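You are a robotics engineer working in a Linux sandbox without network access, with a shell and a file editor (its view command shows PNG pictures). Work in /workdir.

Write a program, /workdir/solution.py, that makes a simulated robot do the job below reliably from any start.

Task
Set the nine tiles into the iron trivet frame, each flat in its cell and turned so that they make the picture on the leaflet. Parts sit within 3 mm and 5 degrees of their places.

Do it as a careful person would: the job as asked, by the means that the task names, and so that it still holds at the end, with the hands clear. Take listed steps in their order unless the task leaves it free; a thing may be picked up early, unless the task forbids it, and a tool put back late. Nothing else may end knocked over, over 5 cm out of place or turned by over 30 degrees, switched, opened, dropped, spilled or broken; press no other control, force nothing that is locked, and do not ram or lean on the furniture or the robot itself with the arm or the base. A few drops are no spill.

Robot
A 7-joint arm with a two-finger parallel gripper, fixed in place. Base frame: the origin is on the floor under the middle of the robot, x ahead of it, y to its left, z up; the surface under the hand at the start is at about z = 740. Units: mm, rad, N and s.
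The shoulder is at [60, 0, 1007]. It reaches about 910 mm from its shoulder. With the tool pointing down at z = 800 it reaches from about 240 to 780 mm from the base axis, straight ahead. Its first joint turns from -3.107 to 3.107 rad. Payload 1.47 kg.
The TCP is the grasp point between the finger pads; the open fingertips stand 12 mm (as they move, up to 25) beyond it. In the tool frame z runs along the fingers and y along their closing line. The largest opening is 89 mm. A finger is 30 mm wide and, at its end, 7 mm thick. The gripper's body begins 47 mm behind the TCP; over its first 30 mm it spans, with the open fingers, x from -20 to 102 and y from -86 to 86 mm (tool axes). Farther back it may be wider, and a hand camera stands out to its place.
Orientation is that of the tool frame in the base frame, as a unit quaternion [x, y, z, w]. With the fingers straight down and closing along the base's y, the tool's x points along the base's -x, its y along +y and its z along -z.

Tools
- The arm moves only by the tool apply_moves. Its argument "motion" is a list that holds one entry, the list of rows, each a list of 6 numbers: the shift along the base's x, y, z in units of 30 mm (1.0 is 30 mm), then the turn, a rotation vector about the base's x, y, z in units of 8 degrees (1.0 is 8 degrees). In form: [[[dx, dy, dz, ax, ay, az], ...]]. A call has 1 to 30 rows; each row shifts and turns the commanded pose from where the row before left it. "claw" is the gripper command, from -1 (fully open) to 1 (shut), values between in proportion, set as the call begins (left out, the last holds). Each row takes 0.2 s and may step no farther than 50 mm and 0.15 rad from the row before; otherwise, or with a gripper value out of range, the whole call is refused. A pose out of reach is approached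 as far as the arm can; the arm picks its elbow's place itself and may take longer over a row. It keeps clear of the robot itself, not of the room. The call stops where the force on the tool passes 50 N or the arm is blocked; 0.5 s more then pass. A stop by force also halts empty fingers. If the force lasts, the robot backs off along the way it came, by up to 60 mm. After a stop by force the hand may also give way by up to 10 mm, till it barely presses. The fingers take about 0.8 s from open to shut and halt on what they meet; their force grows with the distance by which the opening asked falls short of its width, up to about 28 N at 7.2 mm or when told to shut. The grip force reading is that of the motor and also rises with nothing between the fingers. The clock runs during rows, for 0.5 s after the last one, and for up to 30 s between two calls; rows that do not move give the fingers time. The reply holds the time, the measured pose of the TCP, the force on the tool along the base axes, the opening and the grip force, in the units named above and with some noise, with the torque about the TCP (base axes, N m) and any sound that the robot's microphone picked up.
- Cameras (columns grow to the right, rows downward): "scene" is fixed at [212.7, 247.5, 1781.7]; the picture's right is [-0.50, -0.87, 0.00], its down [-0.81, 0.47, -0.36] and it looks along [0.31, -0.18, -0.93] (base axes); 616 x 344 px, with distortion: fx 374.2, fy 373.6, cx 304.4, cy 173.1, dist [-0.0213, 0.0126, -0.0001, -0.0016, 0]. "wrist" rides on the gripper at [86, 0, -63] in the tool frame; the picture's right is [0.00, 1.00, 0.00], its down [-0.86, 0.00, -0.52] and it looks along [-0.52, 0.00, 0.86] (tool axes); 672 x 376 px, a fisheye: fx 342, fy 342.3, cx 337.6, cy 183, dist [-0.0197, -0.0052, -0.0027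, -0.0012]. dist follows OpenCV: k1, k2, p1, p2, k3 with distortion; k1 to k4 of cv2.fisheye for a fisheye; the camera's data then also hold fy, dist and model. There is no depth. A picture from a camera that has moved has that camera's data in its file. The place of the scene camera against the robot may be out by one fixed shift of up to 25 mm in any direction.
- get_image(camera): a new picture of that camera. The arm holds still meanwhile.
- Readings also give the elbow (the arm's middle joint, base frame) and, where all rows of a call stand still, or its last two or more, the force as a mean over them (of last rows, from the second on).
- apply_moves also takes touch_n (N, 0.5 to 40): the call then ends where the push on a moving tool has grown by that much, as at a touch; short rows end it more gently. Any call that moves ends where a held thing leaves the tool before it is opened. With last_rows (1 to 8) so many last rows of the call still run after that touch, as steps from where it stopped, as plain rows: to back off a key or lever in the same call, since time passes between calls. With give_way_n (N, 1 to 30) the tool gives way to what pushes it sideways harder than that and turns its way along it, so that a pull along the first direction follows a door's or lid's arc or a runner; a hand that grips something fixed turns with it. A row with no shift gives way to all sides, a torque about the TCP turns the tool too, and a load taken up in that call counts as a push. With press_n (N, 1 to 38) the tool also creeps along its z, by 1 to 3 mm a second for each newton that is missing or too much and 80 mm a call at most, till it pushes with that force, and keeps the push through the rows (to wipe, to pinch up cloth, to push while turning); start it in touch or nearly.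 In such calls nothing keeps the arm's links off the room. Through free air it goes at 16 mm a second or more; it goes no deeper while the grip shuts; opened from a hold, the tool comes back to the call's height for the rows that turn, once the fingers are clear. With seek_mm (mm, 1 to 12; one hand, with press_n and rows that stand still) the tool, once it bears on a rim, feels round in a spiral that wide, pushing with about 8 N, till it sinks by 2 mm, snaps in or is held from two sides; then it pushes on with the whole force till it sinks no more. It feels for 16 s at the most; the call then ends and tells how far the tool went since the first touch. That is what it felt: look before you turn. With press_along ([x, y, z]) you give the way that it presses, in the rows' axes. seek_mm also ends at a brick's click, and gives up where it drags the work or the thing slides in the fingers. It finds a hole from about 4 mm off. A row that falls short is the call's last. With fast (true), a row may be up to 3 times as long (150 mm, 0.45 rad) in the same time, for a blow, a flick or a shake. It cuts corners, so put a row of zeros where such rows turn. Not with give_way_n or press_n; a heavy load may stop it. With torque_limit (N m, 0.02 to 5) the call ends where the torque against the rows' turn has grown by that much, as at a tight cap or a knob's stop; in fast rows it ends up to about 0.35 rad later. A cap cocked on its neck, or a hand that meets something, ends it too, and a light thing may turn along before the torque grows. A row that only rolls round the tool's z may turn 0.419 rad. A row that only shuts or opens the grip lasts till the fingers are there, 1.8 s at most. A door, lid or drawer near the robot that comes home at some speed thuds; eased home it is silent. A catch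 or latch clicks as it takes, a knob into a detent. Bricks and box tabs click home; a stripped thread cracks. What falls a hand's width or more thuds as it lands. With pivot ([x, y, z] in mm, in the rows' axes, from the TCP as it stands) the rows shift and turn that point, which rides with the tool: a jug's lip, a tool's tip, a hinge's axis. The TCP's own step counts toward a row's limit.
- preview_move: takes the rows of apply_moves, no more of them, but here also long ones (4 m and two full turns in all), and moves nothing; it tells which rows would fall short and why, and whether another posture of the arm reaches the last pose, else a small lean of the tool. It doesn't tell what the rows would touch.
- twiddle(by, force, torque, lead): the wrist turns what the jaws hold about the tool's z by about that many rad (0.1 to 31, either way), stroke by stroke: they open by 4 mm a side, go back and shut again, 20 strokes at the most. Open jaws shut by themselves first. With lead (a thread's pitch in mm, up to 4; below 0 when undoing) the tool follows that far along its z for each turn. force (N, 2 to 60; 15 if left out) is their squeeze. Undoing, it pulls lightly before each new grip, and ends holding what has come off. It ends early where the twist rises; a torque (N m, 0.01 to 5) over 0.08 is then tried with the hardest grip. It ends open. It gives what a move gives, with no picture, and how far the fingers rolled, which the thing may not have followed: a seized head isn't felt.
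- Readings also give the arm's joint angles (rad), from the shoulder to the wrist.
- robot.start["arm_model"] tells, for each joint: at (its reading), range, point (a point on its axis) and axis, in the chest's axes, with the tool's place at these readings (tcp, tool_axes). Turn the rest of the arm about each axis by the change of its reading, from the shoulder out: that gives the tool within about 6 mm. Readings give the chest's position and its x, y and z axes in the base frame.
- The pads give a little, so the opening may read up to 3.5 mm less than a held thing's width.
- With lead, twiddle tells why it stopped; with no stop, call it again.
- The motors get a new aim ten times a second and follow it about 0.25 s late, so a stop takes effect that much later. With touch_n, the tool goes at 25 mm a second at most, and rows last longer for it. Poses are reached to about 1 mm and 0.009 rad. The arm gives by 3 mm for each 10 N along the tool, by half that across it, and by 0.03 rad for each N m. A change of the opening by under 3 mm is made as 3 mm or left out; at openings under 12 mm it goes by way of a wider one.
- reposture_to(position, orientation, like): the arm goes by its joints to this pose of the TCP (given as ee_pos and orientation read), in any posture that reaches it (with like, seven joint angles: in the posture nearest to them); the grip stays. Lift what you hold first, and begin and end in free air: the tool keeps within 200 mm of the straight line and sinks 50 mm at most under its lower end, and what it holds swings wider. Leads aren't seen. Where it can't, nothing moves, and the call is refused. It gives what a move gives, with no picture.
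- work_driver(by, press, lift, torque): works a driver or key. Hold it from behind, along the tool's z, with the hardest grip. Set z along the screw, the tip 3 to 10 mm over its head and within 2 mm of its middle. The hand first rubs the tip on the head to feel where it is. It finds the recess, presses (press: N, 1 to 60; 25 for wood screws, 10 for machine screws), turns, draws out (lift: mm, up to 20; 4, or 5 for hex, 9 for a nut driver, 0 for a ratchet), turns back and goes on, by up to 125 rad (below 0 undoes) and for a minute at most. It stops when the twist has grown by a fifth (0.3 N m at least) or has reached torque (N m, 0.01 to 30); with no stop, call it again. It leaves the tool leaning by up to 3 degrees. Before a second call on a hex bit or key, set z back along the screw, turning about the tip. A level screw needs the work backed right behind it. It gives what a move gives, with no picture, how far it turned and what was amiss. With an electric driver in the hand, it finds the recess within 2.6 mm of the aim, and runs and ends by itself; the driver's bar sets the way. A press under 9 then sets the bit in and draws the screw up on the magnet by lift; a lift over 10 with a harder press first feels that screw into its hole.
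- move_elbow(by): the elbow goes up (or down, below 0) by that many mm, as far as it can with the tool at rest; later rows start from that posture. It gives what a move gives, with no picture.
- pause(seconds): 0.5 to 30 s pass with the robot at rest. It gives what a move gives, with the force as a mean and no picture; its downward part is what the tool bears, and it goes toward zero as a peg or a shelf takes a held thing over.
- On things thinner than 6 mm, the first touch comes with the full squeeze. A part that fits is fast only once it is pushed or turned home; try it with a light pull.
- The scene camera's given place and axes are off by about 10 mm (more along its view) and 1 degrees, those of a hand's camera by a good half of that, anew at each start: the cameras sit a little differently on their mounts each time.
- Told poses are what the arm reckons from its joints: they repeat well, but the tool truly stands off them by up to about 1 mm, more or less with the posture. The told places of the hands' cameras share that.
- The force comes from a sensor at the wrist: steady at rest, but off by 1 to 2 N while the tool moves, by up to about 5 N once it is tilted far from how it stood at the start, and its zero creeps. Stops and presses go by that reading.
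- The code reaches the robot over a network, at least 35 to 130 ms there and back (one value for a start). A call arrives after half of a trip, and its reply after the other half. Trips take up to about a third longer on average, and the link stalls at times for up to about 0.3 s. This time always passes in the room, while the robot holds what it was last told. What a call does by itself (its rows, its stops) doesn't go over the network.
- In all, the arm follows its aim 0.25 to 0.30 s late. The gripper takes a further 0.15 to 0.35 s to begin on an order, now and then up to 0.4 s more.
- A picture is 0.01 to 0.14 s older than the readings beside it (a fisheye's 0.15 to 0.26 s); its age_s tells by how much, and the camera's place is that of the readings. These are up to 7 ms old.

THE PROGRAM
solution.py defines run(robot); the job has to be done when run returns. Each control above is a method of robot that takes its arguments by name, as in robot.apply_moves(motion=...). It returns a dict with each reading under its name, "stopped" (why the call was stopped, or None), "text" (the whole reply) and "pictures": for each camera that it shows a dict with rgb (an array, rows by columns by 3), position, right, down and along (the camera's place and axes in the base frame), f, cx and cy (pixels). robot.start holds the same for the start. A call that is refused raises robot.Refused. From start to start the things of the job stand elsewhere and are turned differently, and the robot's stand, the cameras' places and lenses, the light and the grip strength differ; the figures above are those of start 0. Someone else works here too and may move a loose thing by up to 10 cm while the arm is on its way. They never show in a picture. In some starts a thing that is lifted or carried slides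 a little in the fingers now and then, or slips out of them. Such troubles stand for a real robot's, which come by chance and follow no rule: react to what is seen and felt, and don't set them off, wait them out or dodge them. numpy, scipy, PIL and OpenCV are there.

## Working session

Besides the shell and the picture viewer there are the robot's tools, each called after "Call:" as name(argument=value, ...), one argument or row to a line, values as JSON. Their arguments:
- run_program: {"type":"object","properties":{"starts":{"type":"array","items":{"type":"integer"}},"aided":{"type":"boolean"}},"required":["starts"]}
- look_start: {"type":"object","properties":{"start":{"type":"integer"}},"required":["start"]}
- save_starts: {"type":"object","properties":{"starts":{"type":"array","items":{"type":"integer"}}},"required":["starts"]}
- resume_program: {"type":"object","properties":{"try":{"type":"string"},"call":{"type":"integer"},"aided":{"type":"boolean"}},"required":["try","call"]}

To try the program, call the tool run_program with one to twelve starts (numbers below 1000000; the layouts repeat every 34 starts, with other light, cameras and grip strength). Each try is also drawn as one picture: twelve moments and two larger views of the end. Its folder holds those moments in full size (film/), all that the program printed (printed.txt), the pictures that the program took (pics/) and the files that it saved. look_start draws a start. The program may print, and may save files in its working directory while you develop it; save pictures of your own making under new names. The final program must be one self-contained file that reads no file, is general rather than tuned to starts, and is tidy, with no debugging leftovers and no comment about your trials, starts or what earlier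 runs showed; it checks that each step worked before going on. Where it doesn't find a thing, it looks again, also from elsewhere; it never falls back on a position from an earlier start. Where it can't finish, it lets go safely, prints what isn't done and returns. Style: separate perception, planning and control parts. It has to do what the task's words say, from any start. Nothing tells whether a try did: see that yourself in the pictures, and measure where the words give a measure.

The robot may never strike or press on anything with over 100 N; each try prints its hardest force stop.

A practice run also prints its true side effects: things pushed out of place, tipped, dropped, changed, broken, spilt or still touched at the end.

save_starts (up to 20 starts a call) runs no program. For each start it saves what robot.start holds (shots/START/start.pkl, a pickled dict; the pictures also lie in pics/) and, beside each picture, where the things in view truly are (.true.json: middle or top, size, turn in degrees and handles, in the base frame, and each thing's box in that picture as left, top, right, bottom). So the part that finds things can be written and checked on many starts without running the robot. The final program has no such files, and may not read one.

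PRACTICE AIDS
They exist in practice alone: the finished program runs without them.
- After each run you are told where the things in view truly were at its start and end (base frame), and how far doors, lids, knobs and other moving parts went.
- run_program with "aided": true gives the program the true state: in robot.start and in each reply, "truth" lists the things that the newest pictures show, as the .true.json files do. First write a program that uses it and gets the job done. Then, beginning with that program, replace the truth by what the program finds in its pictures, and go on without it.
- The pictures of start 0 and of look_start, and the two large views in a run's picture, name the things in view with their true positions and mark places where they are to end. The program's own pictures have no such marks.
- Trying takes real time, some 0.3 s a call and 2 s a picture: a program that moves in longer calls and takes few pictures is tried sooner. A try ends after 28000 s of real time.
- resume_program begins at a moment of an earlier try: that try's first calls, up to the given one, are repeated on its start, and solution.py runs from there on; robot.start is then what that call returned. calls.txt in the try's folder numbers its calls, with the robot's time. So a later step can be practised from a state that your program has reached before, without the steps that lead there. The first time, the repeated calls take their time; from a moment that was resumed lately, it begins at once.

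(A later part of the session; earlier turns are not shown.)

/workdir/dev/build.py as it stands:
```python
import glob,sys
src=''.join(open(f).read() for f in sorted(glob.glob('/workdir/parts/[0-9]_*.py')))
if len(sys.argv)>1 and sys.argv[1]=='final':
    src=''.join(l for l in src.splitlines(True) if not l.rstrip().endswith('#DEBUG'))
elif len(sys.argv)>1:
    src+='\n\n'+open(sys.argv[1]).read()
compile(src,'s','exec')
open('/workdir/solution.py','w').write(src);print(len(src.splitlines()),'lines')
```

```bash
cd /workdir && python dev/build.py final && wc -l solution.py && sed -n 1,420p solution.py
```

```text
1554 lines
1554 solution.py
"""Set the nine tiles into the trivet frame so that they make the leaflet's picture.

Parts: geometry, perception, planning, control and the job itself.
Lengths are in mm and angles in rad; a pose is a 4 x 4 matrix in the base frame.
"""
import itertools
from dataclasses import dataclass, field, replace

import cv2
import numpy as np
from scipy.optimize import least_squares
from scipy.spatial.transform import Rotation

# =============================================================================
# Geometry
# =============================================================================

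QUARTER = np.pi / 2
TABLE_Z = 740.0

# A tile's pose is that of the middle of its face, z up, x toward a blue border.
TILE_HALF = 25.0
TILE_THICKNESS = 11.0
LYING_Z = TABLE_Z + TILE_THICKNESS

# The frame's pose is that of its middle at the height of the rim.
FRAME_HALF = 90.5
FRAME_HEIGHT = 23.0
SCROLL_REACH = 107.0
SCROLL_HALF_WIDTH = 22.0
CELL_PITCH = 55.0
CELL_DEPTH = 5.0
CELLS = list(itertools.product((-1, 0, 1), repeat=2))

# The kinds of tile in the order of the leaflet's steps: middle, sides, corners.
KINDS = ("sunflower", "petal", "leaf")

# The leaflet stands like a tent. Its pose is that of the middle of its front foot, x to its back.
LEAFLET_HALF_WIDTH = 210.0
LEAFLET_DEPTH = 193.0
LEAFLET_HEIGHT = 265.0

# The tool's x points to the camera's side, its y along the closing line, its z along the fingers.
FULL_OPENING = 88.8
FINGER_HALF_WIDTH = 15.0
SHOULDER = np.array([60.0, 0.0, 1007.0])


def make_pose(position, rotation=np.eye(3)):
    pose = np.eye(4)
    pose[:3, :3] = rotation
    pose[:3, 3] = position
    return pose


def turn(rotation_vector):
    return cv2.Rodrigues(np.asarray(rotation_vector, float))[0]


def turn_vector(rotation):
    return Rotation.from_matrix(rotation).as_rotvec()


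def flat_pose(x, y, z, yaw=0.0):
    return make_pose([x, y, z], turn([0, 0, yaw]))


def small_pose(step):
    """The pose for a shift and a rotation vector, given as six numbers."""
    return make_pose(step[:3], turn(step[3:6]))


def shifted(pose, shift):
    return make_pose(pose[:3, 3] + shift, pose[:3, :3])


def at_height(pose, z):
    return shifted(pose, [0, 0, z - pose[2, 3]])


def invert(pose):
    return make_pose(-pose[:3, :3].T @ pose[:3, 3], pose[:3, :3].T)


def transform(pose, points):
    return np.asarray(points) @ pose[:3, :3].T + pose[:3, 3]


def yaw_of(pose):
    return np.arctan2(pose[1, 0], pose[0, 0])


def tilt_of(pose):
    return np.arccos(min(1.0, abs(pose[2, 2])))


def levelled(pose):
    return flat_pose(*pose[:3, 3], yaw_of(pose))


def bearing_of(pose):
    """The direction in which a pose lies, seen from the shoulder."""
    return np.arctan2(pose[1, 3] - SHOULDER[1], pose[0, 3] - SHOULDER[0])


def wrap(angle, period=2 * np.pi):
    return (angle + period / 2) % period - period / 2


def spacing(a, b):
    """The level distance between two poses."""
    return np.linalg.norm(a[:2, 3] - b[:2, 3])


def mismatch(a, b):
    """The distance and the angle between two poses."""
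    return np.linalg.norm(a[:3, 3] - b[:3, 3]), np.linalg.norm(turn_vector(a[:3, :3].T @ b[:3, :3]))


def lattice(*axes):
    return np.array(list(itertools.product(*axes)), float)


def fingertip_reach(opening):
    """How far the fingertips stand beyond the TCP: the fingers swing on an arc."""
    return np.interp(opening, [0, 31, 50, 56, 62, 71, 89], [24.8, 25.2, 23.2, 22.3, 21.3, 19.1, 12.7])


def seat_pose(frame, cell):
    """How a tile lies in a cell to make the leaflet's picture: the blue borders run round the outside."""
    yaw = np.arctan2(cell[1], cell[0]) - (QUARTER / 2 if kind_for(cell) == "leaf" else 0)
    return frame @ flat_pose(*CELL_PITCH * np.array(cell), TILE_THICKNESS - CELL_DEPTH, yaw)


def kind_for(cell):
    return KINDS[abs(cell[0]) + abs(cell[1])]


def box_surface(x, y, z, step):
    """Points on the faces of a box that spans these three ranges."""
    ticks = [np.linspace(low, high, int(np.ceil(abs(high - low) / step)) + 1) for low, high in (x, y, z)]
    points = lattice(*ticks)
    return points[np.any([np.isin(points[:, axis], ticks[axis][[0, -1]]) for axis in range(3)], axis=0)]


@dataclass
class Solid:
    """A convex body, given by the outward normals of its faces and their distances from its pose."""
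    pose: np.ndarray
    normals: np.ndarray
    offsets: np.ndarray

    def distance(self, points):
        """How far the nearest point is outside (at least), or below nought inside."""
        heights = transform(invert(self.pose), points) @ self.normals.T - self.offsets
        return float(heights.max(1).min())


def block(pose, half_x, half_y):
    """A box that reaches down into the table, with the pose in the middle of its top."""
    return Solid(pose, np.vstack([np.eye(3), -np.eye(3)[:2]]), np.array([half_x, half_y, 0, half_x, half_y]))


def leaflet_solid(pose):
    rise, run = np.array([LEAFLET_HEIGHT, LEAFLET_DEPTH / 2]) / np.hypot(LEAFLET_HEIGHT, LEAFLET_DEPTH / 2)
    return Solid(pose, np.array([[-rise, 0, run], [rise, 0, run], [0, 1, 0], [0, -1, 0], [0, 0, 1]]),
                 np.array([0, rise * LEAFLET_DEPTH, LEAFLET_HALF_WIDTH, LEAFLET_HALF_WIDTH, LEAFLET_HEIGHT]))


# =============================================================================
# Perception
# =============================================================================

WHITE, NAVY, SKY = (232, 222, 196), (36, 54, 130), (88, 134, 200)
GREEN, RED, AMBER = (52, 116, 50), (190, 58, 30), (236, 160, 24)
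PATTERN_HALF = 22.5
PATTERN_STEP = 0.5


def lens(base, tip, half_width):
    """The outline of a pointed leaf."""
    base, tip = np.array(base, float), np.array(tip, float)
    along = np.linspace(0, 1, 60)[:, None]
    across = (tip - base)[::-1] * [-1, 1] / np.linalg.norm(tip - base)
    spine = base + along * (tip - base)
    bulge = half_width * np.sin(np.pi * along ** 1.24) * across
    return np.vstack([spine + bulge, (spine - bulge)[::-1]])


def compass(count):
    """That many unit vectors, evenly spread."""
    angles = np.linspace(0, 2 * np.pi, count, endpoint=False)
    return np.column_stack([np.cos(angles), np.sin(angles)])


def glaze(kind):
    """The ground colour of a kind of tile and the shapes that are painted on it, in order."""
    border = np.array([[18.6, -30], [30, -30], [30, 30], [18.6, 30]])
    circle = compass(90)
    if kind == "petal":
        side = lens((-27.83, 8.28), (4.93, 18.48), 6.56)
        return WHITE, [(NAVY, border), (SKY, side), (SKY, side * [1, -1]),
                       (NAVY, lens((-28.44, 0), (16.02, 0), 11.43)),
                       (WHITE, lens((-22.08, 0), (4.6, 0), 4.7)),
                       (AMBER, lens((-15.13, 0), (-0.48, 0), 2.06))]
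    if kind == "leaf":
        side = lens((-11.58, -24.18), (16.44, -4.43), 5.57)
        return WHITE, [(NAVY, border), (NAVY, border[:, ::-1]), (GREEN, side), (GREEN, side[:, ::-1]),
                       (GREEN, lens((-24.49, -24.49), (15.08, 15.08), 8.16)),
                       (WHITE, lens((-17.18, -17.18), (8.43, 8.43), 1.41)),
                       (RED, 4.38 * circle - 21.42)]
    rays = [(RED, lens(6.61 * way, 23.87 * way, 3.93)) for way in compass(12)]
    return AMBER, rays + [(WHITE, 9.61 * circle), (NAVY, 6.56 * circle), (AMBER, 2.65 * circle)]


def paint(kind, step):
    """The face of a tile as an image with pixels of that size: columns along x, rows along y."""
    fine, (ground, shapes) = 20, glaze(kind)
    image = np.full((int(2 * PATTERN_HALF * fine),) * 2 + (3,), ground, np.uint8)
    for colour, outline in shapes:
        corners = np.round(((outline + PATTERN_HALF) * fine - 0.5) * 16).astype(np.int32)
        cv2.fillPoly(image, [corners], colour, shift=4)
    size = round(2 * PATTERN_HALF / step)
    return cv2.resize(image.astype(np.float32), (size, size), interpolation=cv2.INTER_AREA)


def plane_grid(half, step):
    """The points of a square image that lies in the plane z = 0."""
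    ticks = np.arange(step / 2 - half, half, step)
    x, y = np.meshgrid(ticks, ticks)
    return np.stack([x, y, np.zeros_like(x)], -1)


def blur(image, sigma):
    return cv2.GaussianBlur(image, (0, 0), sigma, borderType=cv2.BORDER_REFLECT)


SEARCH_STEP = 3.0
SURE_SCORE = 0.72
CLEAR_SCORE = 0.9
FACE_GRID = plane_grid(PATTERN_HALF, PATTERN_STEP)
PATTERNS = {kind: paint(kind, PATTERN_STEP) for kind in KINDS}


def contrasts(image):
    """A coarse image with its contrast evened out, so that shade and glare matter little."""
    detail = blur(image, 0.6) - blur(image, 2.5)
    return detail / np.sqrt(blur((detail ** 2).sum(-1), 2.5) + 40)[..., None]


THUMBNAILS = {kind: contrasts(paint(kind, SEARCH_STEP)) for kind in KINDS}


@dataclass(eq=False)
class Tile:
    kind: str
    pose: np.ndarray
    score: float = 0.0

    def corners(self, margin=0.0):
        side = [-TILE_HALF - margin, TILE_HALF + margin]
        return transform(self.pose, lattice(side, side, [-TILE_THICKNESS - margin, margin]))

    def pose_like(self, other):
        """Its pose; for the sunflower, which looks the same after a quarter turn, the one nearest to `other`."""
        quarters = round(wrap(yaw_of(other) - yaw_of(self.pose)) / QUARTER) if self.kind == "sunflower" else 0
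        return self.pose @ flat_pose(0, 0, 0, quarters * QUARTER)

    def lies_like(self, kind, pose, distance, angle):
        off, turned = mismatch(self.pose_like(pose), pose)
        return self.kind == kind and off < distance and turned < angle


def seated_tiles(frame, cells):
    return [Tile(kind_for(cell), seat_pose(frame, cell)) for cell in cells]


class View:
    """A picture of the wrist camera, with the tool's pose and the opening at that moment."""

    def __init__(self, picture, tool, opening, mount):
        self.lens = {key: picture[key] for key in ("f", "fy", "cx", "cy", "dist")}
        self.rgb = np.asarray(picture["rgb"], np.float32)
        axes = np.column_stack([picture["right"], picture["down"], picture["along"]])
        self.told = make_pose(picture["position"], Rotation.from_matrix(axes).as_matrix())
        self.tool, self.opening = tool, opening
        self.set_mount(mount)

    def set_mount(self, mount):
        """Take the camera to sit that far off its told pose, and mark the pixels that show the table."""
        self.pose = self.told @ mount
        rows, columns = np.indices(self.rgb.shape[:2])
        radius = np.hypot(columns - self.lens["cx"], rows - self.lens["cy"])
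        self.usable = (radius < 1.01 * self.lens["f"]).astype(np.uint8)
        self.usable[[0, -1]] = self.usable[:, [0, -1]] = 0
        inner, tip = self.opening / 2, fingertip_reach(self.opening)
        for side in (-1, 1):
            finger = lattice([-16, 16], side * np.array([inner, inner + 9]), [tip + 1, tip - 50])
            knuckle = lattice([-16, 18], side * np.array([inner, inner + 20]), [tip - 42, tip - 60])
            self.cover(self.usable, transform(self.tool, finger))
            self.cover(self.usable, transform(self.tool, knuckle))

    def cover(self, mask, corners):
        """Clear the part of the mask where a convex body shows."""
        pixels = self.project(corners)
        if np.abs(pixels).max() < 1000:
            cv2.fillConvexPoly(mask, cv2.convexHull(np.round(pixels).astype(np.int32)), 0)

    def project(self, points, camera=None):
        x, y, z = np.moveaxis(transform(invert(self.pose if camera is None else camera), points), -1, 0)
        radius = np.hypot(x, y) + 1e-9
        angle = np.minimum(np.arctan2(radius, z), 1.5)
        scale = angle * np.polyval([*self.lens["dist"][::-1], 1], angle ** 2) / radius
        return np.stack([self.lens["f"] * scale * x + self.lens["cx"],
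                         self.lens["fy"] * scale * y + self.lens["cy"]], -1)

    def sample(self, points, mask=None):
        """The colours at a two-dimensional array of points, and which of them are in sight."""
        pixels = self.project(points).astype(np.float32)
        colours = cv2.remap(self.rgb, pixels, None, cv2.INTER_LINEAR, borderMode=cv2.BORDER_REPLICATE)
        seen = cv2.remap(self.usable if mask is None else mask, pixels, None, cv2.INTER_NEAREST)
        return colours, seen > 0

    def pixel_size(self, point):
        """How many mm of a level surface one pixel spans at that point."""
        ray = self.pose[:3, 3] - point
        return np.linalg.norm(ray) ** 1.5 / abs(ray[2]) ** 0.5 / self.lens["f"]


# ---- Tiles ------------------------------------------------------------------

def band_pass(image, sigma):
    """The detail of a face image, without its grain and its light and shade; colour counts less."""
    image = image @ np.float32([[0.30, 0.25, -0.08], [0.59, -0.21, -0.17], [0.11, -0.04, 0.25]])
    return blur(image, sigma / PATTERN_STEP) - blur(image, (3 + 2 * sigma) / PATTERN_STEP)


def fit_tile(view, kind, pose, free, sigmas=(2.0, 1.0, 0.4)):
    """Move a tile's pose till its pattern lies on the picture.

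    With `free` all six freedoms are fitted, else only those within the face's plane.
    """
    x, y = FACE_GRID[..., 0], FACE_GRID[..., 1]
    softness = 0.7 * view.pixel_size(pose[:3, 3]) / PATTERN_STEP
    freedoms = list(range(6)) if free else [0, 1, 5]
    score = 0.0
    for sigma in sigmas:
        pattern = band_pass(blur(PATTERNS[kind], softness), sigma)
        for _ in range(8):
            colours, seen = view.sample(transform(pose, FACE_GRID))
            if seen.mean() < 0.6:
                return Tile(kind, pose, 0.0)
            weight = np.clip(2 * blur(seen.astype(np.float32), 3) - 1, 0, 1)[..., None]
            detail = band_pass(colours, sigma) * weight
            model = pattern * weight
            model = model * np.sqrt((detail ** 2).sum((0, 1)) / (model ** 2).sum((0, 1)))
            overlap, power, energy = (blur((a * b).sum(-1), 4 / PATTERN_STEP) for a, b in
                                      ((detail, model), (model, model), (detail, detail)))
            score = float(np.mean(overlap / np.sqrt(power * energy + 1e-6)))
            model = model * np.maximum(overlap / (power + 1e-6), 0)[..., None]
            slope_y, slope_x = np.gradient((model + detail) / 2, PATTERN_STEP, axis=(0, 1))
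            eye = invert(pose)[:3, :3] @ view.pose[:3, 3] + invert(pose)[:3, 3]
            slope_z = (slope_x * (x - eye[0])[..., None] + slope_y * (y - eye[1])[..., None]) / eye[2]
            x3, y3 = x[..., None], y[..., None]
            slopes = np.stack([slope_x, slope_y, slope_z, slope_z * y3, -slope_z * x3,
                               slope_y * x3 - slope_x * y3], -1)
            error = detail - model
            unrest = blur((error ** 2).sum(-1), 2 / PATTERN_STEP)
            trust = (1 / np.sqrt(unrest + np.median(unrest) + 1e-3))[..., None]
            jacobian = (slopes * trust[..., None]).reshape(-1, 6)[:, freedoms]
            normal = jacobian.T @ jacobian
            step = np.zeros(6)
            step[freedoms] = -np.linalg.solve(normal + np.diag(1e-4 * np.diag(normal) + 1e-6),
                                              jacobian.T @ (error * trust).ravel())
            size = np.abs(step * [1, 1, 1, 25, 25, 25]).max()
            pose = pose @ small_pose(step * min(1.0, 4.0 / (size + 1e-9)))
            if size < 0.05 * sigma:
                break
    return Tile(kind, pose, score)


def guess_tiles(view, middle, half, kinds=KINDS):
    """Likely tiles in a level square round `middle`, by correlation at all turns; the best first."""
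    grid = plane_grid(half, SEARCH_STEP)
    guesses = []
    for yaw in np.arange(0, QUARTER - 0.01, QUARTER / 9):
        plane = flat_pose(*middle, yaw)
        colours, seen = view.sample(transform(plane, grid))
        image = contrasts(colours)
        size = len(THUMBNAILS["leaf"])
        in_sight = cv2.matchTemplate(seen.astype(np.float32), np.ones((size, size), np.float32),
                                     cv2.TM_CCORR) > 0.7 * size ** 2
        for kind in kinds:
            for quarters in range(1 if kind == "sunflower" else 4):
                thumbnail = np.ascontiguousarray(np.rot90(THUMBNAILS[kind], -quarters))
                match = cv2.matchTemplate(image, thumbnail, cv2.TM_CCOEFF_NORMED) * in_sight
                peaks = (match > 0.35) & (match == cv2.dilate(match, np.ones((9, 9))))
                for row, column in zip(*np.nonzero(peaks)):
                    place = grid[row, column, :2] + PATTERN_HALF - SEARCH_STEP / 2
                    guesses.append(Tile(kind, plane @ flat_pose(*place, 0, quarters * QUARTER), match[row, column]))
    return sorted(guesses, key=lambda tile: -tile.score)


def distinct(tiles, apart=25.0):
    """The best tile of each group that stand for the same one."""
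    kept = []
    for tile in sorted(tiles, key=lambda tile: -tile.score):
        if all(spacing(tile.pose, other.pose) > apart for other in kept):
            kept.append(tile)
    return kept


def square_up(view, pose):
    """A sunflower's rays repeat every 30 degrees: take the turn with which its corners are amber."""
    def amber(candidate):
        colours, seen = view.sample(transform(candidate, lattice([-21, 21], [-21, 21], [0]))[None])
        return np.mean(seen * (colours[..., 1] - colours[..., 2]) / (colours.sum(-1) + 20))

    return max((pose @ flat_pose(0, 0, 0, twelfths * np.pi / 6) for twelfths in (0, -1, 1)), key=amber)
```

```bash
cd /workdir && sed -n 420,900p solution.py
```

```text
def best_reading(view, tile):
    """The kind and the turn that fit best where a tile shows but faintly."""
    readings = [fit_tile(view, kind, tile.pose @ flat_pose(0, 0, 0, quarters * QUARTER), True)
                for kind, quarters in [("sunflower", 0), *itertools.product(("petal", "leaf"), range(4))]]
    return max([tile, *readings], key=lambda reading: reading.score)


def find_tiles(view, middle, half, frame, leaflet, free=False, known=()):
    """The tiles that show in a level square round `middle`; those over the frame lie at its height.

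    A tile that slopes is easily overlooked, so the `known` ones are also sought just as they lay.
    """
    eye, candidates, found = view.pose[:3, 3], list(known), []
    for guess in distinct(guess_tiles(view, middle, half))[:16]:
        ray = guess.pose[:3, 3] - eye
        if guess.score < 0.45 or leaflet_solid(leaflet).distance(np.linspace(eye, eye + ray, 99)) < 0:
            continue
        raised = eye + ray * (frame[2, 3] + TILE_THICKNESS - CELL_DEPTH - eye[2]) / ray[2]
        over_frame = np.abs(transform(invert(frame), raised)[:2]).max() < FRAME_HALF
        candidates.append(Tile(guess.kind, make_pose(raised, guess.pose[:3, :3]) if over_frame else guess.pose))
    for candidate in candidates:
        tile = fit_tile(view, candidate.kind, candidate.pose, False, (2.0, 1.0))
        if tile.kind == "sunflower":
            tile = fit_tile(view, tile.kind, square_up(view, tile.pose), False, (1.0,))
        if free:
            tile = fit_tile(view, tile.kind, tile.pose, True)
        if free and 0.55 < tile.score < CLEAR_SCORE:
            tile = best_reading(view, tile)
        if tile.score > SURE_SCORE and tile.pose[2, 3] > LYING_Z - 6:
            found.append(tile)
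    return distinct(found, 15.0)


def steadied(tile):
    """The tile without the slight tilt that is only the fit's noise."""
    if abs(tile.pose[2, 3] - LYING_Z) < 4.5 and tilt_of(tile.pose) < 0.12:
        return Tile(tile.kind, at_height(levelled(tile.pose), LYING_Z), tile.score)
    return Tile(tile.kind, levelled(tile.pose), tile.score) if tilt_of(tile.pose) < 0.03 else tile


def find_held_tile(view, kind, expected):
    """The tile between the fingers, which may have slid from where it is expected, or None."""
    tile = fit_tile(view, kind, expected, True, (3.0, 2.0, 1.0, 0.4))
    if tile.score < CLEAR_SCORE:
        guesses = guess_tiles(view, expected[:3, 3], 60, [kind])[:3]
        tile = max([tile] + [fit_tile(view, kind, guess.pose_like(expected), True, (3.0, 2.0, 1.0, 0.4))
                             for guess in guesses], key=lambda candidate: candidate.score)
    return steadied(tile) if tile.score > SURE_SCORE and tile.lies_like(kind, expected, 30, 0.9) else None


def is_seated(tile, seat):
    """Whether all corners of a tile's face are where they are when it lies flat in its cell."""
    square = lattice([-TILE_HALF, TILE_HALF], [-TILE_HALF, TILE_HALF], [0])
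    off = transform(invert(seat) @ tile.pose_like(seat), square) - square
    return np.abs(off[:, :2]).max() < 2.8 and off[:, 2].max() < 2.0


# ---- Table, frame and leaflet -----------------------------------------------

MAP_MIDDLE = (600.0, 0.0)
MAP_HALF = 640.0
MAP_STEP = 4.0
MAP_GRID = plane_grid(MAP_HALF, MAP_STEP)


def warmth(colours):
    """High on the wooden table, about nought on iron and on paper."""
    return np.log((colours[..., 0] + 6) / (colours[..., 2] + 6))


def wood_warmth(views):
    samples = [view.sample(transform(flat_pose(*MAP_MIDDLE, TABLE_Z), plane_grid(300, 20))) for view in views]
    return np.median(np.concatenate([warmth(colours)[seen] for colours, seen in samples]))


def is_bare(views, place):
    """Whether most of the views that show that place of the table show plain wood there."""
    wood, votes = wood_warmth(views), []
    for view in views:
        colours, seen = view.sample(transform(flat_pose(*place, TABLE_Z), plane_grid(55, 5)))
        if seen.mean() > 0.9:
            votes.append(np.mean(np.abs(warmth(colours)[seen] - wood) < 0.3) > 0.97)
    return 2 * sum(votes) > len(votes)


def turned_maps(views, z, yaws):
    """For each yaw a level plane at that height, and what each view shows on it."""
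    maps = [view.sample(transform(flat_pose(*MAP_MIDDLE, z), MAP_GRID)) for view in views]
    maps = [np.dstack([colours, seen.astype(np.float32)]) for colours, seen in maps]
    for yaw in yaws:
        warp = cv2.getRotationMatrix2D(((len(MAP_GRID) - 1) / 2,) * 2, np.degrees(yaw), 1.0)
        turned = [cv2.warpAffine(image, warp, MAP_GRID.shape[:2]) for image in maps]
        yield flat_pose(*MAP_MIDDLE, z, yaw), [(image[..., :3], image[..., 3] > 0.99) for image in turned]


def slid(image, distance, axis):
    """The map as seen that many mm farther along x (axis 0) or y (axis 1)."""
    return np.roll(image, -round(distance / MAP_STEP), 1 - axis)


def edge_score(maps, step_of, axis, gap, length):
    """How much of a line across `axis` shows a step, from 0 to 1, as a mean over the views."""
    total = count = 0
    for colours, seen in maps:
        both = slid(seen, -gap, axis) & slid(seen, gap, axis)
        total = total + both * np.clip(step_of(slid(colours, -gap, axis), slid(colours, gap, axis)), 0, 1)
        count = count + both
    size = round(length / MAP_STEP) | 1
    mean = (total / np.maximum(count, 1)).astype(np.float32)
    return cv2.blur(mean, (size, 3) if axis else (3, size), borderType=cv2.BORDER_CONSTANT)


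def peak(planes, scores, least):
    """The pose in the middle of the highest peak of these scored planes, or None if it is too low."""
    scores = np.array(scores)
    if scores.max() < least:
        return None
    top = np.nonzero(scores > 0.95 * scores.max())
    weights = scores[top] - 0.95 * scores.max()
    poses = [planes[index] @ flat_pose(*MAP_GRID[row, column]) for index, row, column in zip(*top)]
    best = poses[np.argmax(weights)]
    weights *= [spacing(pose, best) < 50 and mismatch(pose, best)[1] < 0.3 for pose in poses]
    return flat_pose(*np.average([[*pose[:3, 3], yaw_of(pose)] for pose in poses], 0, weights))


def find_frame(views):
    """The rough pose of the square that has wood on all four sides, or None."""
    planes, scores = [], []
    for plane, maps in turned_maps(views, TABLE_Z + FRAME_HEIGHT, np.radians(np.arange(-45, 45, 5))):
        sides = []
        for axis, way in itertools.product((0, 1), (-1, 1)):
            score = edge_score(maps, lambda a, b: way * (warmth(b) - warmth(a)) / 0.5, axis, 16, 2 * FRAME_HALF)
            sides.append(slid(blur(score, 2), way * FRAME_HALF, axis))
        planes.append(plane)
        scores.append((np.mean(sides, 0) + np.min(sides, 0)) / 2)
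    return peak(planes, scores, 0.3)


def find_leaflet(views, frame):
    """The line behind the frame where wood gives way to paper, which is colder and bluer, or None."""
    wood = wood_warmth(views)

    def to_paper(near, far):
        gain = np.log((far + 6) / (near + 6))
        step = np.minimum(np.minimum(warmth(near), wood) - warmth(far), gain[..., 2])
        return np.tanh(step / 0.2) * (np.abs(warmth(near) - wood) < 0.45) * (gain[..., 1] > -0.35)

    planes, scores = [], []
    for plane, maps in turned_maps(views, TABLE_Z, np.radians(np.arange(-44, 45, 1.5))):
        behind = transform(plane, MAP_GRID)[..., 0] > frame[0, 3]
        planes.append(plane)
        scores.append(behind * edge_score(maps, to_paper, 0, 4, 2 * LEAFLET_HALF_WIDTH))
    return peak(planes, scores, 0.3)


@dataclass
class Outline:
    """Rays of one view that graze the frame, each with the edge that it grazes, out of so many sought."""
    rays: np.ndarray
    points: np.ndarray
    ways: np.ndarray
    focal_length: float
    sought: int

    def errors(self, frame_in_camera):
        """How far each ray misses its edge, in pixels."""
        normals = np.cross(transform(frame_in_camera, self.points), self.ways @ frame_in_camera[:3, :3].T)
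        return self.focal_length * (normals * self.rays).sum(1) / np.linalg.norm(normals, axis=1)


def step_in_profile(profile, in_sight, pixel):
    """Where a row of colours steps from iron to something warmer, or None. A pixel spans that many entries."""
    width = 2 * int(max(2.2 * pixel, 5))
    if len(profile) < width + 3:
        return None
    inner, outer = warmth(profile[:-width]), warmth(profile[width:])
    rise = (outer - inner) * (np.abs(inner) < 0.5) * (np.convolve(in_sight, np.ones(width + 1), "valid") > width)
    start = int(np.argmax(rise * np.linalg.norm(profile[width:] - profile[:-width], axis=1)))
    if start in (0, len(rise) - 1) or rise[start - 1:start + 2].min() < 0.15:
        return None
    window = profile[start:start + width + 1]
    change = window[-1] - window[0]
    share = np.clip((window - window[0]) @ change / (change @ change), 0, 1)
    return start + width + 0.5 - share.sum()


def trace_outline(view, frame, reach, tiles):
    """Find the frame's outline within `reach` of where it should show, but not behind these tiles.

    A side whose wall faces the camera is left out, as its top and its foot can't be told apart.
    """
    mask = view.usable.copy()
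    for tile in tiles:
        view.cover(mask, tile.corners(0.5))
    stations = np.arange(SCROLL_HALF_WIDTH + 4, FRAME_HALF - 1 - reach / 2, 3.0)
    stations = np.r_[-stations, stations]
    step, sought, marks, points, ways = 0.2, 0, [], [], []
    across = FRAME_HALF + np.arange(-reach - 2, reach + 2, step)
    grid = np.stack(np.broadcast_arrays(across, np.add.outer(stations, [-1, 0, 1]).reshape(-1, 1), 0), -1)
    for side in (flat_pose(0, 0, 0, quarters * QUARTER) for quarters in range(4)):
        eye = transform(invert(frame @ side), view.pose[:3, 3])
        if eye[0] - FRAME_HALF > 0.08 * eye[2]:
            continue
        colours, seen = view.sample(transform(frame @ side, grid), mask)
        profiles = colours.reshape(len(stations), 3, -1, 3).mean(1)
        for station, profile, in_sight in zip(stations, profiles, seen.reshape(len(stations), 3, -1).all(1)):
            point = transform(side, [FRAME_HALF, station, 0])
            index = step_in_profile(profile, in_sight, view.pixel_size(transform(frame, point)) / step)
            sought += in_sight.all()
            if index is not None:
                marks.append(transform(side, [across[0] + index * step, station, 0]))
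                points.append(point)
                ways.append(side[:3, 1])
    rays = transform(invert(view.pose) @ frame, np.reshape(marks, (-1, 3)))
    return Outline(rays / np.linalg.norm(rays, axis=1, keepdims=True), np.reshape(points, (-1, 3)),
                   np.reshape(ways, (-1, 3)), view.lens["f"], sought)


def fit_robustly(errors, values, spreads):
    """The values that best explain these errors (pixels) and lie within about these spreads of nought."""
    for _ in range(2):
        scale = 0.4 + 1.5 * np.median(np.abs(np.r_[errors(values), 0]))
        values = least_squares(lambda trial: np.r_[scale * np.arcsinh(errors(trial) / scale), trial / spreads],
                               values, x_scale="jac").x
    return values


def fit_frame(view, frame, tiles):
    """The frame's pose as this view shows it, close to the pose given, or None if it shows elsewhere."""
    def errors(values):
        return outline.errors(invert(view.pose) @ frame @ small_pose(values))

    outline = trace_outline(view, frame, 3.0, tiles)
    step = fit_robustly(errors, np.zeros(6), np.array([0.6, 0.6, 0.4, 0.002, 0.002, 0.003]))
    fitting = np.sum(np.abs(errors(step)) < 0.8)
    return frame @ small_pose(step) if fitting >= 0.5 * outline.sought - 5 and np.abs(step[:3]).max() < 2.5 else None


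def fit_mount(views, frame, filled_cells, mount, reaches, mount_known):
    """How far the camera sits off its told pose, and the frame's pose, from views of the frame.

    A mount that is known stays as it is. The third value is the share of the outline's points that fit both.
    """
    def poses(trial):
        return mount if mount_known else small_pose(trial[:6]), level @ small_pose(trial[6:])

    def errors(trial):
        trial_mount, trial_frame = poses(trial)
        return np.concatenate([outline.errors(invert(view.told @ trial_mount) @ trial_frame)
                               for view, outline in zip(views, outlines)])

    spreads = 0.3 * np.array([8, 8, 12, 0.02, 0.02, 0.02, 100, 100, 0.3, 0.002, 0.002, 1])
    level = at_height(levelled(frame), TABLE_Z + FRAME_HEIGHT)
    values = np.r_[mount[:3, 3], turn_vector(mount[:3, :3]), np.zeros(6)]
    for reach in reaches:
        best_mount, frame = poses(values)
        for view in views:
            view.set_mount(best_mount)
        outlines = [trace_outline(view, frame, reach, seated_tiles(frame, filled_cells)) for view in views]
        values = fit_robustly(errors, values, spreads)
    sought = max(sum(outline.sought for outline in outlines), 100)
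    return *poses(values), np.sum(np.abs(errors(values)) < 1) / sought


# =============================================================================
# Planning
# =============================================================================

OPEN_WIDTH = 60.0
SLIDE_WIDTH = 20.0
GRIP_DEPTH = 9.0
MOST_TRIES = 10
LEANS = np.radians([0, 15, 25, 35, 45, 55])
CLEAR_Z = TABLE_Z + 45.0
SEARCH_Z = TABLE_Z + 170.0
SURVEY_Z = TABLE_Z + 390.0


def tile_solid(tile):
    return block(tile.pose, TILE_HALF, TILE_HALF)


@dataclass
class Scene:
    """What is known of the table, with the last views from above and the tool poses already tried on tiles."""
    frame: np.ndarray
    leaflet: np.ndarray
    views: list
    filled: set
    loose: list = field(default_factory=list)
    tried: list = field(default_factory=list)

    def empty_cells(self, kind=None):
        return [cell for cell in CELLS if cell not in self.filled and kind in (None, kind_for(cell))]

    def lacks_tiles(self):
        return any(sum(tile.kind == kind for tile in self.loose) < len(self.empty_cells(kind)) for kind in KINDS)

    def strays(self):
        """The loose tiles that lie on the frame or on one another."""
        return [tile for tile in self.loose if tile.pose[2, 3] > LYING_Z + 1]

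    def tries_at(self, pose):
        return sum(spacing(pose, earlier) < 20 for earlier in self.tried)

    def forget(self, pose):
        self.loose = [tile for tile in self.loose if spacing(tile.pose, pose) > 20]

    def note(self, tiles):
        """Take in fresh sightings; they replace what was known at their places."""
        tiles = [tile for tile in tiles if not any(tile.lies_like(seated.kind, seated.pose, 12, 0.3)
                                                   for seated in seated_tiles(self.frame, self.filled))]
        for tile in tiles:
            self.forget(tile.pose)
        self.loose += tiles

    def low_solids(self, but=None):
        scrolls = shifted(self.frame, [0, 0, -2])
        tiles = [tile for tile in self.loose + seated_tiles(self.frame, self.filled) if tile is not but]
        return [block(self.frame, FRAME_HALF, FRAME_HALF),
                block(scrolls, SCROLL_REACH, SCROLL_HALF_WIDTH),
                block(scrolls, SCROLL_HALF_WIDTH, SCROLL_REACH),
                *map(tile_solid, tiles)]


# ---- The arm's reach and the hand's room ------------------------------------

DOWN = np.diag([1.0, -1.0, -1.0])
JOINT_POINTS = SHOULDER + [[0, 0, 0], [0, 0, 0], [0, 0, 293], [52.5, 0, 293],
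                           [-25, 0, 635.5], [-25, 0, 635.5], [-101, 0, 732.5]]
JOINT_AXES = np.eye(3)[[2, 1, 2, 1, 2, 1, 2]]
JOINT_RANGES = np.array([[-1.8, 1.8], [-1.0, 1.9], [-1, 1], [0.58, 3.05], [-1.5, 1.5], [-1.0, 2.6], [-2.85, 2.85]])
JOINT_EASE = np.array([1, 1, 0.4, 1, 1, 1, 1])
TOOL_AT_ZERO = make_pose(SHOULDER + [-101, 0, 882.3], np.diag([-1.0, -1.0, 1.0]))
LINK_RADIUS = 60.0
HAND_BODY = np.vstack([box_surface((-15, 15), (-52, 52), (-47, -15), 15),
                       box_surface((-20, 102), (-86, 86), (-77, -47), 15),
                       box_surface((-45, 105), (-70, 70), (-140, -77), 25),
                       box_surface((-50, 50), (-50, 50), (-300, -140), 25)])
FINGER = np.vstack([box_surface((-FINGER_HALF_WIDTH, FINGER_HALF_WIDTH), (0, 7), (-9, 0), 3.5),
                    box_surface((-FINGER_HALF_WIDTH, FINGER_HALF_WIDTH), (0, 12), (-36, -10), 6)])


def tool_rotation(yaw, lean=0.0):
    """Fingers down, the camera's side toward `yaw`; a lean tips the fingers toward that side."""
    return turn([0, 0, yaw]) @ DOWN @ turn([0, lean, 0])


def arm_chain(joints):
    """The tool's pose, and a point on each joint and its axis."""
    pose, points, axes = np.eye(4), [], []
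    for angle, point, axis in zip(joints, JOINT_POINTS, JOINT_AXES):
        points.append(transform(pose, point))
        axes.append(pose[:3, :3] @ axis)
        rotation = turn(angle * axis)
        pose = pose @ make_pose(point - rotation @ point, rotation)
    return pose @ TOOL_AT_ZERO, np.array(points), np.array(axes)


def solve_arm(tool):
    """The joint angles that reach a pose with the elbow about upright and well within their ranges, or None."""
    joints = np.array([bearing_of(tool), 0.6, 0, 1.4, 0, 1.0, wrap(bearing_of(tool) - yaw_of(tool))])
    for _ in range(25):
        pose, points, axes = arm_chain(joints)
        error = np.r_[tool[:3, 3] - pose[:3, 3], 200 * turn_vector(tool[:3, :3] @ pose[:3, :3].T)]
        if np.linalg.norm(error) < 0.3:
            return joints if np.all((JOINT_RANGES[:, 0] < joints) & (joints < JOINT_RANGES[:, 1])) else None
        jacobian = np.hstack([np.cross(axes, pose[:3, 3] - points), 200 * axes]).T * JOINT_EASE
        step = JOINT_EASE * (jacobian.T @ np.linalg.solve(jacobian @ jacobian.T + 9 * np.eye(6), error))
        joints = joints + step * min(1.0, 0.5 / np.abs(step).max())
        joints[3] = max(joints[3], 0.5)
    return None


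def hand_points(tool, opening):
    finger = FINGER + [0, opening / 2, fingertip_reach(opening)]
    return transform(tool, np.vstack([finger, finger * [1, -1, 1], HAND_BODY]))


def lowest_point(tool, opening):
    return hand_points(tool, opening)[:, 2].min()


def room_to_leaflet(scene, tool, opening):
    """How far hand and forearm stay from the leaflet (minus infinity out of reach), and the joint angles."""
    joints = solve_arm(tool)
    if joints is None:
        return -np.inf, None
    leaflet, points = leaflet_solid(scene.leaflet), arm_chain(joints)[1]
    forearm = np.linspace(points[3], points[5], 12)
    return min(leaflet.distance(hand_points(tool, opening)), leaflet.distance(forearm) - LINK_RADIUS), joints


def room_below(scene, tool, opening, but=None):
    """How far the hand stays from the frame and the tiles."""
    hand = hand_points(tool, opening)
    return min(solid.distance(hand) for solid in scene.low_solids(but))


def strain(scene, tool, opening=OPEN_WIDTH):
    """How awkward a pose is: nought with room all round, infinite if it can't be taken."""
    room, joints = room_to_leaflet(scene, tool, opening)
    if room < 2:
        return np.inf
    return ((max(0, 35 - room) / 11) ** 2 + 3 * max(0, 0.8 - joints[3]) + max(0, abs(joints[4]) - 0.7)
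            + 2 * max(0, abs(joints[6]) - 2.2))


# ---- Ways to move a tile ----------------------------------------------------

TILE_FOOT = box_surface((-TILE_HALF, TILE_HALF), (-TILE_HALF, TILE_HALF), (-TILE_THICKNESS, 1 - TILE_THICKNESS), 10)


@dataclass
class Move:
    """A tile goes to a cell, or else aside. `hold` is the tool's pose in the tile's axes.

    A move with a `slide_to` pose slides the tile there under the fingertips; any other carries it.
    """
    cost: float
    tile: Tile
    hold: np.ndarray
    cell: tuple = None
    quarters: int = 0
    slide_to: np.ndarray = None

    def tool_on(self, tile):
        return (tile.pose if self.slide_to is None else levelled(tile.pose)) @ self.hold


def grip_pose(quarters, lean=0.0):
    """Fingertips on two opposite edges of a tile, nearly down to its foot."""
    rotation, tip = tool_rotation(quarters * QUARTER, lean), fingertip_reach(2 * TILE_HALF)
    place = -rotation @ [-FINGER_HALF_WIDTH * np.sin(2 * lean), 0, tip]
    drop = (rotation @ [-FINGER_HALF_WIDTH, 0, tip])[2]
    return make_pose([*place[:2], -drop - GRIP_DEPTH], rotation)


def cramped_grips(tile, quarters):
    """Grips for a tile with little room round it, with their drawbacks: shallow, off the middle, level on a slope."""
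    plain, tips = grip_pose(quarters), make_pose([0, 0, fingertip_reach(2 * TILE_HALF)])
    tool = tile.pose @ plain
    pitches = {0.0, round(np.arctan(tool[2, 0] / tool[2, 2]), 2)}
    for along, depth, pitch in itertools.product((0, -8, 8), (GRIP_DEPTH, 7.5, 6, 4.5), pitches):
        change = make_pose([along, 0, depth - GRIP_DEPTH], turn([0, pitch, 0]))
        yield (GRIP_DEPTH - depth) ** 2 / 3 + abs(along) / 10 + 2 * abs(pitch), plain @ tips @ change @ invert(tips)


def press_pose(yaw, lean):
    """Both fingertips in the middle of a tile's face."""
    rotation = tool_rotation(yaw, lean)
    return make_pose(-rotation @ [-FINGER_HALF_WIDTH * np.sign(lean), 0, fingertip_reach(SLIDE_WIDTH)], rotation)


def lifted(tool, tile_pose):
    """The tool's pose once it has raised a tile from there till it passes over all others."""
    return shifted(tool, [0, 0, max(CLEAR_Z - transform(tile_pose, TILE_FOOT)[:, 2].min(), 25)])


def hold_cost(scene, tile_pose, hold, opening=OPEN_WIDTH):
    """The strain at a tile and above it, and more for each time that this has been tried."""
    tool = tile_pose @ hold
    cost = strain(scene, tool, opening)
    if cost < np.inf:
        cost += strain(scene, lifted(tool, tile_pose), opening)
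    return cost + 5 * sum(np.all(np.less(mismatch(tool, earlier), (8, 0.12))) for earlier in scene.tried)


def grip_cost(scene, tile, grip):
    tool = tile.pose @ grip
    below = min(room_below(scene, tool, OPEN_WIDTH, tile), room_below(scene, tool, 2 * TILE_HALF, tile))
    if below < -2.5 or lowest_point(tool, 2 * TILE_HALF) < TABLE_Z:
        return np.inf
    return (max(0, 5 - below) / 2.5) ** 2 + hold_cost(scene, tile.pose, grip)


def seating_cost(scene, seat, grip):
    """A finger that comes down on a neighbour has to let go a few mm sooner, which costs more."""
    hand = hand_points(seat @ grip, 2 * TILE_HALF)
```

```bash
cd /workdir && sed -n 900,1240p solution.py
```

```text
    hand = hand_points(seat @ grip, 2 * TILE_HALF)
    early = any(tile_solid(tile).distance(hand) < 0 for tile in seated_tiles(scene.frame, scene.filled))
    return hold_cost(scene, seat, grip, 2 * TILE_HALF) + 2 * early


def easy_grips(scene, tile):
    """From how many sides a tile can be taken upright and with ease."""
    return sum(grip_cost(scene, tile, grip_pose(quarters)) < 1 for quarters in range(4))


def carries(scene, tile, lean):
    """The ways to take a tile at that lean straight to a cell, and to take it just to lay it aside."""
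    astray = tile in scene.strays()
    cells = [cell for cell in scene.empty_cells(tile.kind)
             if all(stray is tile or spacing(seat_pose(scene.frame, cell), stray.pose) > 75
                    for stray in scene.strays())]
    for side in range(4):
        grips = cramped_grips(tile, side) if astray and not lean else [(4 * lean, grip_pose(side, lean))]
        cost, grip = min(((drawback + grip_cost(scene, tile, grip), grip) for drawback, grip in grips),
                         key=lambda entry: entry[0])
        if cost == np.inf:
            continue
        if astray or cells:
            yield Move(cost + (28 if not astray and easy_grips(scene, tile) >= 3 else 8), tile, grip)
        for cell, quarters in itertools.product(cells, range(4 if tile.kind == "sunflower" else 1)):
            seat = seat_pose(scene.frame, cell) @ flat_pose(0, 0, 0, quarters * QUARTER)
            way = spacing(tile.pose, seat) / 300 + abs(wrap(yaw_of(seat) - yaw_of(tile.pose))) / 6
            yield Move(cost + way + seating_cost(scene, seat, grip) + (30 if lean else 0), tile, grip, cell, quarters)


def slides(scene, tile, goals, leans, cell=None):
    """The ways to slide a tile to one of these poses, each given with its cost, by the handiest holds."""
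    start, holds = levelled(tile.pose), []
    for spin, lean in itertools.product(np.radians(np.arange(-150, 151, 30)), leans):
        hold = press_pose(bearing_of(start) + spin - yaw_of(start), lean)
        holds.append((hold_cost(scene, start, hold) + 4 * lean + abs(spin) / 10, hold))
    for (effort, hold), (cost, goal) in itertools.product(sorted(holds, key=lambda entry: entry[0])[:4], goals):
        yield Move(cost + effort + strain(scene, goal @ hold), tile, hold, cell, slide_to=goal)


def nudges(scene, tile):
    """The ways to slide home a tile that lies nearly as it should in a cell."""
    for cell in scene.empty_cells(tile.kind):
        seat = Tile(tile.kind, levelled(seat_pose(scene.frame, cell))).pose_like(tile.pose)
        off, turned = spacing(tile.pose, seat), abs(wrap(yaw_of(tile.pose) - yaw_of(seat)))
        if off < 30 and turned < 0.7:
            cost = off / 2 + 25 * turned + 3 * scene.tries_at(seat) - 4
            yield from slides(scene, tile, [(cost, seat)], LEANS[:1], cell)


def drags(scene, tile):
    """The ways to slide a tile that is hard to take along the table, to where it is easier or at least nearer."""
    solids = scene.low_solids(tile) + [leaflet_solid(scene.leaflet)]

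    def room(pose):
        return min(solid.distance(transform(pose, TILE_FOOT)) for solid in solids)

    if tile in scene.strays() or easy_grips(scene, tile):
        return
    least, goals = min(room(tile.pose), 5) - 0.5, []
    for way in compass(12):
        path = (shifted(tile.pose, [*(distance * way), 0]) for distance in range(5, 151, 5))
        for goal in list(itertools.takewhile(lambda pose: room(pose) > least, path))[4::5]:
            moved = Tile(tile.kind, goal)
            after = replace(scene, loose=[moved if other is tile else other for other in scene.loose])
            cost = min(10 + (goal[0, 3] - tile.pose[0, 3]) / 20,
                       *(grip_cost(after, moved, grip_pose(quarters)) for quarters in range(4)))
            goals.append((12 + cost + spacing(goal, tile.pose) / 50, goal))
    yield from slides(scene, tile, goals, LEANS[:5])


def plan_move(scene):
    """The best next move: tiles astray come first, then the leaflet's order. None if there is none."""
    def least_cost():
        return min((move.cost for move in moves), default=np.inf)

    kind = next(kind for kind in KINDS if scene.empty_cells(kind))
    for group in (scene.strays(), [tile for tile in scene.loose if tile.kind == kind]):
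        tiles = [tile for tile in group if scene.tries_at(tile.pose) < MOST_TRIES]
        moves = [move for tile in tiles for move in [*nudges(scene, tile), *carries(scene, tile, 0)]]
        for lean in LEANS[1:]:
            if least_cost() > 8 + 4 * lean:
                moves += [move for tile in tiles for move in carries(scene, tile, lean)]
        if least_cost() > 14:
            moves += [move for tile in tiles for move in drags(scene, tile)]
        if least_cost() < np.inf:
            return min(moves, key=lambda move: move.cost)
    return None


def plan_lay_down(scene, grip, tool):
    """A bare place on the table near the tool, where a held tile can be taken again from any side. Or None."""
    places = [(SHOULDER[:2] + radius * np.array([np.cos(bearing), np.sin(bearing)]), bearing)
              for radius in np.arange(380, 681, 30) for bearing in np.radians(np.arange(-48, 49, 3))]
    wanted = SHOULDER[:2] + (tool[:2, 3] - SHOULDER[:2]) * (1 + tilt_of(grip))
    for place, bearing in sorted(places, key=lambda entry: np.linalg.norm(entry[0] - wanted)):
        middle = [[*place, LYING_Z]]
        if (min(solid.distance(middle) for solid in scene.low_solids()) < 60
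                or leaflet_solid(scene.leaflet).distance(middle) < 110 or not is_bare(scene.views, place)):
            continue
        for yaw in (bearing, yaw_of(tool)):
            pose = flat_pose(*place, LYING_Z, yaw - yaw_of(grip))
            if strain(scene, pose @ grip) < 1.5 and plan_path(scene, tool, lifted(pose @ grip, pose),
                                                              2 * TILE_HALF, True):
                return pose
    return None


# ---- Viewpoints and paths ---------------------------------------------------

def survey_poses(attempt):
    """Poses high above everything that show the whole table; each attempt looks from other places."""
    radius, offset = [(450, 0), (520, 14), (400, -14)][attempt % 3]
    stops = [(-34, 0, 30), (-26, 80, 50), (0, 80, 50), (0, 0, 30), (34, 0, 30), (26, 80, 50)]
    poses = []
    for bearing, farther, lean in stops:
        bearing = np.radians(bearing + offset)
        place = SHOULDER[:2] + (radius + farther) * np.array([np.cos(bearing), np.sin(bearing)])
        poses.append(make_pose([*place, SURVEY_Z], tool_rotation(bearing, np.radians(lean))))
    return poses


def drawn_back(pose, distance):
    """The pose moved that far toward the robot, but not too near to it."""
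    return shifted(pose, [-np.clip(pose[0, 3] - 340, 0, distance), 0, 0])


def viewpoints(scene, wanted):
    """The wanted poses, each drawn back as far as it takes to have room, or left out."""
    for pose in wanted:
        options = (drawn_back(pose, distance) for distance in (0, 20, 40, 70, 100, 150))
        yield from itertools.islice((option for option in options if strain(scene, option, FULL_OPENING) < 2), 1)


def frame_viewpoints(scene, spins_and_heights):
    """Poses over the frame's middle; each is given by the hand's turn in quarters and a height over the rim."""
    return viewpoints(scene, [scene.frame @ make_pose([0, 0, height], tool_rotation(quarters * QUARTER))
                              for quarters, height in spins_and_heights])


def search_viewpoints(scene, tool):
    """Poses that show the table round that pose of the tool, first as it stands and then from other sides."""
    rotations = [tool[:3, :3]] + [tool_rotation(bearing_of(tool) + spin) for spin in (1.7, 0, -1.7)]
    return viewpoints(scene, [make_pose([*tool[:2, 3], SEARCH_Z], rotation) for rotation in rotations])


def blend(start, goal, step, angle_step=0.12):
    """Poses in a straight line to the goal; the hand turns the way that its last joint allows."""
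    def numbers(pose):
        swing = turn_vector(tool_rotation(yaw_of(pose)).T @ pose[:3, :3])
        return np.r_[pose[:3, 3], bearing_of(pose) + wrap(yaw_of(pose) - bearing_of(pose)), swing]

    first, last = numbers(start), numbers(goal)
    count = int(np.ceil(max(np.linalg.norm((last - first)[:3]) / step,
                            (abs(last[3] - first[3]) + np.linalg.norm((last - first)[4:])) / angle_step, 1)))
    rows = np.linspace(first, last, count + 1)[1:]
    return [make_pose(row[:3], tool_rotation(row[3]) @ turn(row[4:])) for row in rows]


def nudge_path(start, goal, tile):
    """To the goal, farther by as much as a tilted tile's foot trails its face, and once round in a small circle."""
    end = shifted(goal, TILE_THICKNESS * tile.pose[:3, 2] * [1, 1, 0])
    circle = [shifted(end, [*(2.5 * way), 0]) for way in compass(10)]
    return blend(start, end, 1.5, 0.03) + [end] * 2 + circle + [end]


def plan_path(scene, start, goal, opening, holding):
    """Poses from start to goal that stay in reach and clear of the leaflet, or None. A held tile stays level."""
    def via(pose, distance):
        pose = drawn_back(pose, distance)
        return pose if holding or not distance else make_pose(pose[:3, 3], tool_rotation(yaw_of(pose)))

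    enough = min([25] + [room_to_leaflet(scene, pose, opening)[0] - 1 for pose in (start, goal)])
    best, best_room = None, 0.0
    for out, back in sorted(itertools.product((0, 60, 120, 200), repeat=2), key=sum):
        corners = [start, via(start, out), via(goal, back), goal]
        path = [pose for a, b in zip(corners, corners[1:]) if not np.allclose(a, b)
                for pose in blend(a, b, 25 if holding else 35)] or [goal]
        room = np.inf
        for pose in path[::-2]:
            room = min(room, room_to_leaflet(scene, pose, opening)[0])
            if room <= best_room:
                break
        if room > best_room:
            best, best_room = path, room
        if best_room >= max(enough, 2):
            break
    return best


# =============================================================================
# Control
# =============================================================================

ROW_MM = 30.0
ROW_RAD = np.radians(8.0)
MOST_ROWS = 30
SETTLING_ROWS = 3
TOUCH_N = 3.0
PRESS_N = 5.0


class Trouble(Exception):
    """A step did not work out; the job takes stock and goes on."""


class Arm:
    """The robot's controls in terms of poses. `aim` is the pose that was last commanded."""

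    def __init__(self, robot):
        self.robot = robot
        self.read(robot.start)
        self.aim = self.pose

    def read(self, reply):
        self.pose = make_pose(reply["ee_pos"], Rotation.from_quat(reply["orientation"]).as_matrix())
        self.opening, self.joints = reply["opening"], np.array(reply["joint angles"])
        self.stopped = reply["stopped"]

    def call(self, control, **arguments):
        try:
            self.read(control(**arguments))
        except self.robot.Refused as refusal:
            raise Trouble(f"a move was refused: {refusal}") from refusal

    def holds_tile(self):
        return abs(self.opening - 2 * TILE_HALF) < 4.5

    def picture(self):
        return self.robot.get_image(camera="wrist")["pictures"]["wrist"]

    def send(self, poses, opening=None, **options):
        """Step through these poses, as far as the arm gets before it is stopped."""
        floor = min(TABLE_Z - (6.0 if options else 0.0), lowest_point(self.aim, self.opening) - 0.1)
        if min(lowest_point(pose, self.opening) for pose in poses) < floor:
            raise Trouble("a move would have run into the table")
        if opening is not None:
            options["claw"] = float(np.clip(1 - 2 * opening / FULL_OPENING, -1, 1))
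        for first in range(0, len(poses), MOST_ROWS):
            part = poses[first:first + MOST_ROWS]
            rows = [np.r_[(b[:3, 3] - a[:3, 3]) / ROW_MM, turn_vector(b[:3, :3] @ a[:3, :3].T) / ROW_RAD].tolist()
                    for a, b in zip([self.aim] + part, part)]
            self.call(self.robot.apply_moves, motion=[rows], **options)
            self.track(part[-1])
            if self.stopped:
                return

    def track(self, wanted):
        """Keep the aim in step with the robot's own, which moves when a call presses or ends early."""
        off, turned = mismatch(self.pose, wanted)
        if not self.stopped and off < 2.5 and turned < 0.02:
            self.aim = shifted(wanted, 0.25 * (self.pose[:3, 3] - wanted[:3, 3]))
        elif spacing(self.pose, wanted) < 2 and turned < 0.02:
            self.aim = at_height(wanted, self.pose[2, 3])
        else:
            self.aim = self.pose
        if off > 15 or turned > 0.1:
            self.stopped = self.stopped or "the arm fell short"

    def move(self, poses, opening=None, settle=False):
        """Go through free air; with `settle` the arm is at rest for a picture afterward."""
        self.send(poses + poses[-1:] * (SETTLING_ROWS if settle else 0), opening)
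        if self.stopped:
            raise Trouble(self.stopped)

    def rise(self, distance, settle=False):
        self.move(blend(self.aim, shifted(self.aim, [0, 0, distance]), 12), settle=settle)

    def feel_down(self, goal, before, beyond):
        """Go over the goal and down till a touch, slowly from `before` above it to `beyond` below it.

        A goal that lies too low for the fingers is raised. Returns how far above the goal the tool has come to rest.
        """
        target = shifted(goal, [0, 0, max(0, TABLE_Z - lowest_point(goal, self.opening))])
        above, slow = at_height(target, self.aim[2, 3]), shifted(target, [0, 0, before])
        self.send(blend(self.aim, above, 5, 0.04) + blend(above, slow, 10)
                  + blend(slow, shifted(target, [0, 0, -beyond]), 1.0), touch_n=TOUCH_N)
        return self.pose[2, 3] - goal[2, 3]

    def rub(self, poses):
        """Step through these poses while pressing down lightly; the press sets the height."""
        count = MOST_ROWS - 4
        for first in range(0, len(poses), count):
            part = [at_height(pose, self.aim[2, 3]) for pose in poses[first:first + count]]
            self.send([self.aim] * 2 + part + part[-1:] * 2, press_n=PRESS_N, press_along=[0, 0, -1])
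            if self.stopped:
                return

    def set_fingers(self, opening):
        self.send([self.aim] * 2, opening)

    def reposture(self, pose):
        """Go by the joints to a pose high above the table, and end with the elbow upright."""
        self.call(self.robot.reposture_to, position=pose[:3, 3].tolist(), like=solve_arm(pose).tolist(),
                  orientation=Rotation.from_matrix(pose[:3, :3]).as_quat().tolist())
        self.track(pose)


# =============================================================================
# The job
# =============================================================================

MOST_STEPS = 90
MOST_SURVEYS = 12


class GiveUp(Exception):
    """The job can't be finished."""


class Job:
    """`held` is the tile in the hand, in the tool's axes; `lost_at` is where the tool was at the last setback."""

    def __init__(self, arm):
        self.arm = arm
        self.mount = np.eye(4)
        self.mount_known = False
        self.scene = None
        self.held = None
        self.lost_at = None
        self.frame_in_doubt = True
        self.surveys = 0

    def work(self):
        for _ in range(MOST_STEPS):
            try:
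                if self.lost_at is not None:
                    self.recover()
                elif self.frame_in_doubt:
                    self.survey()
                elif self.scene.empty_cells():
                    self.step()
                elif self.check_all():
                    return
            except Trouble as trouble:
                print("Setback:", trouble)
                self.lost_at = self.arm.aim
        raise GiveUp("too many steps went wrong")

    def step(self):
        """Bring one tile nearer to its place."""
```

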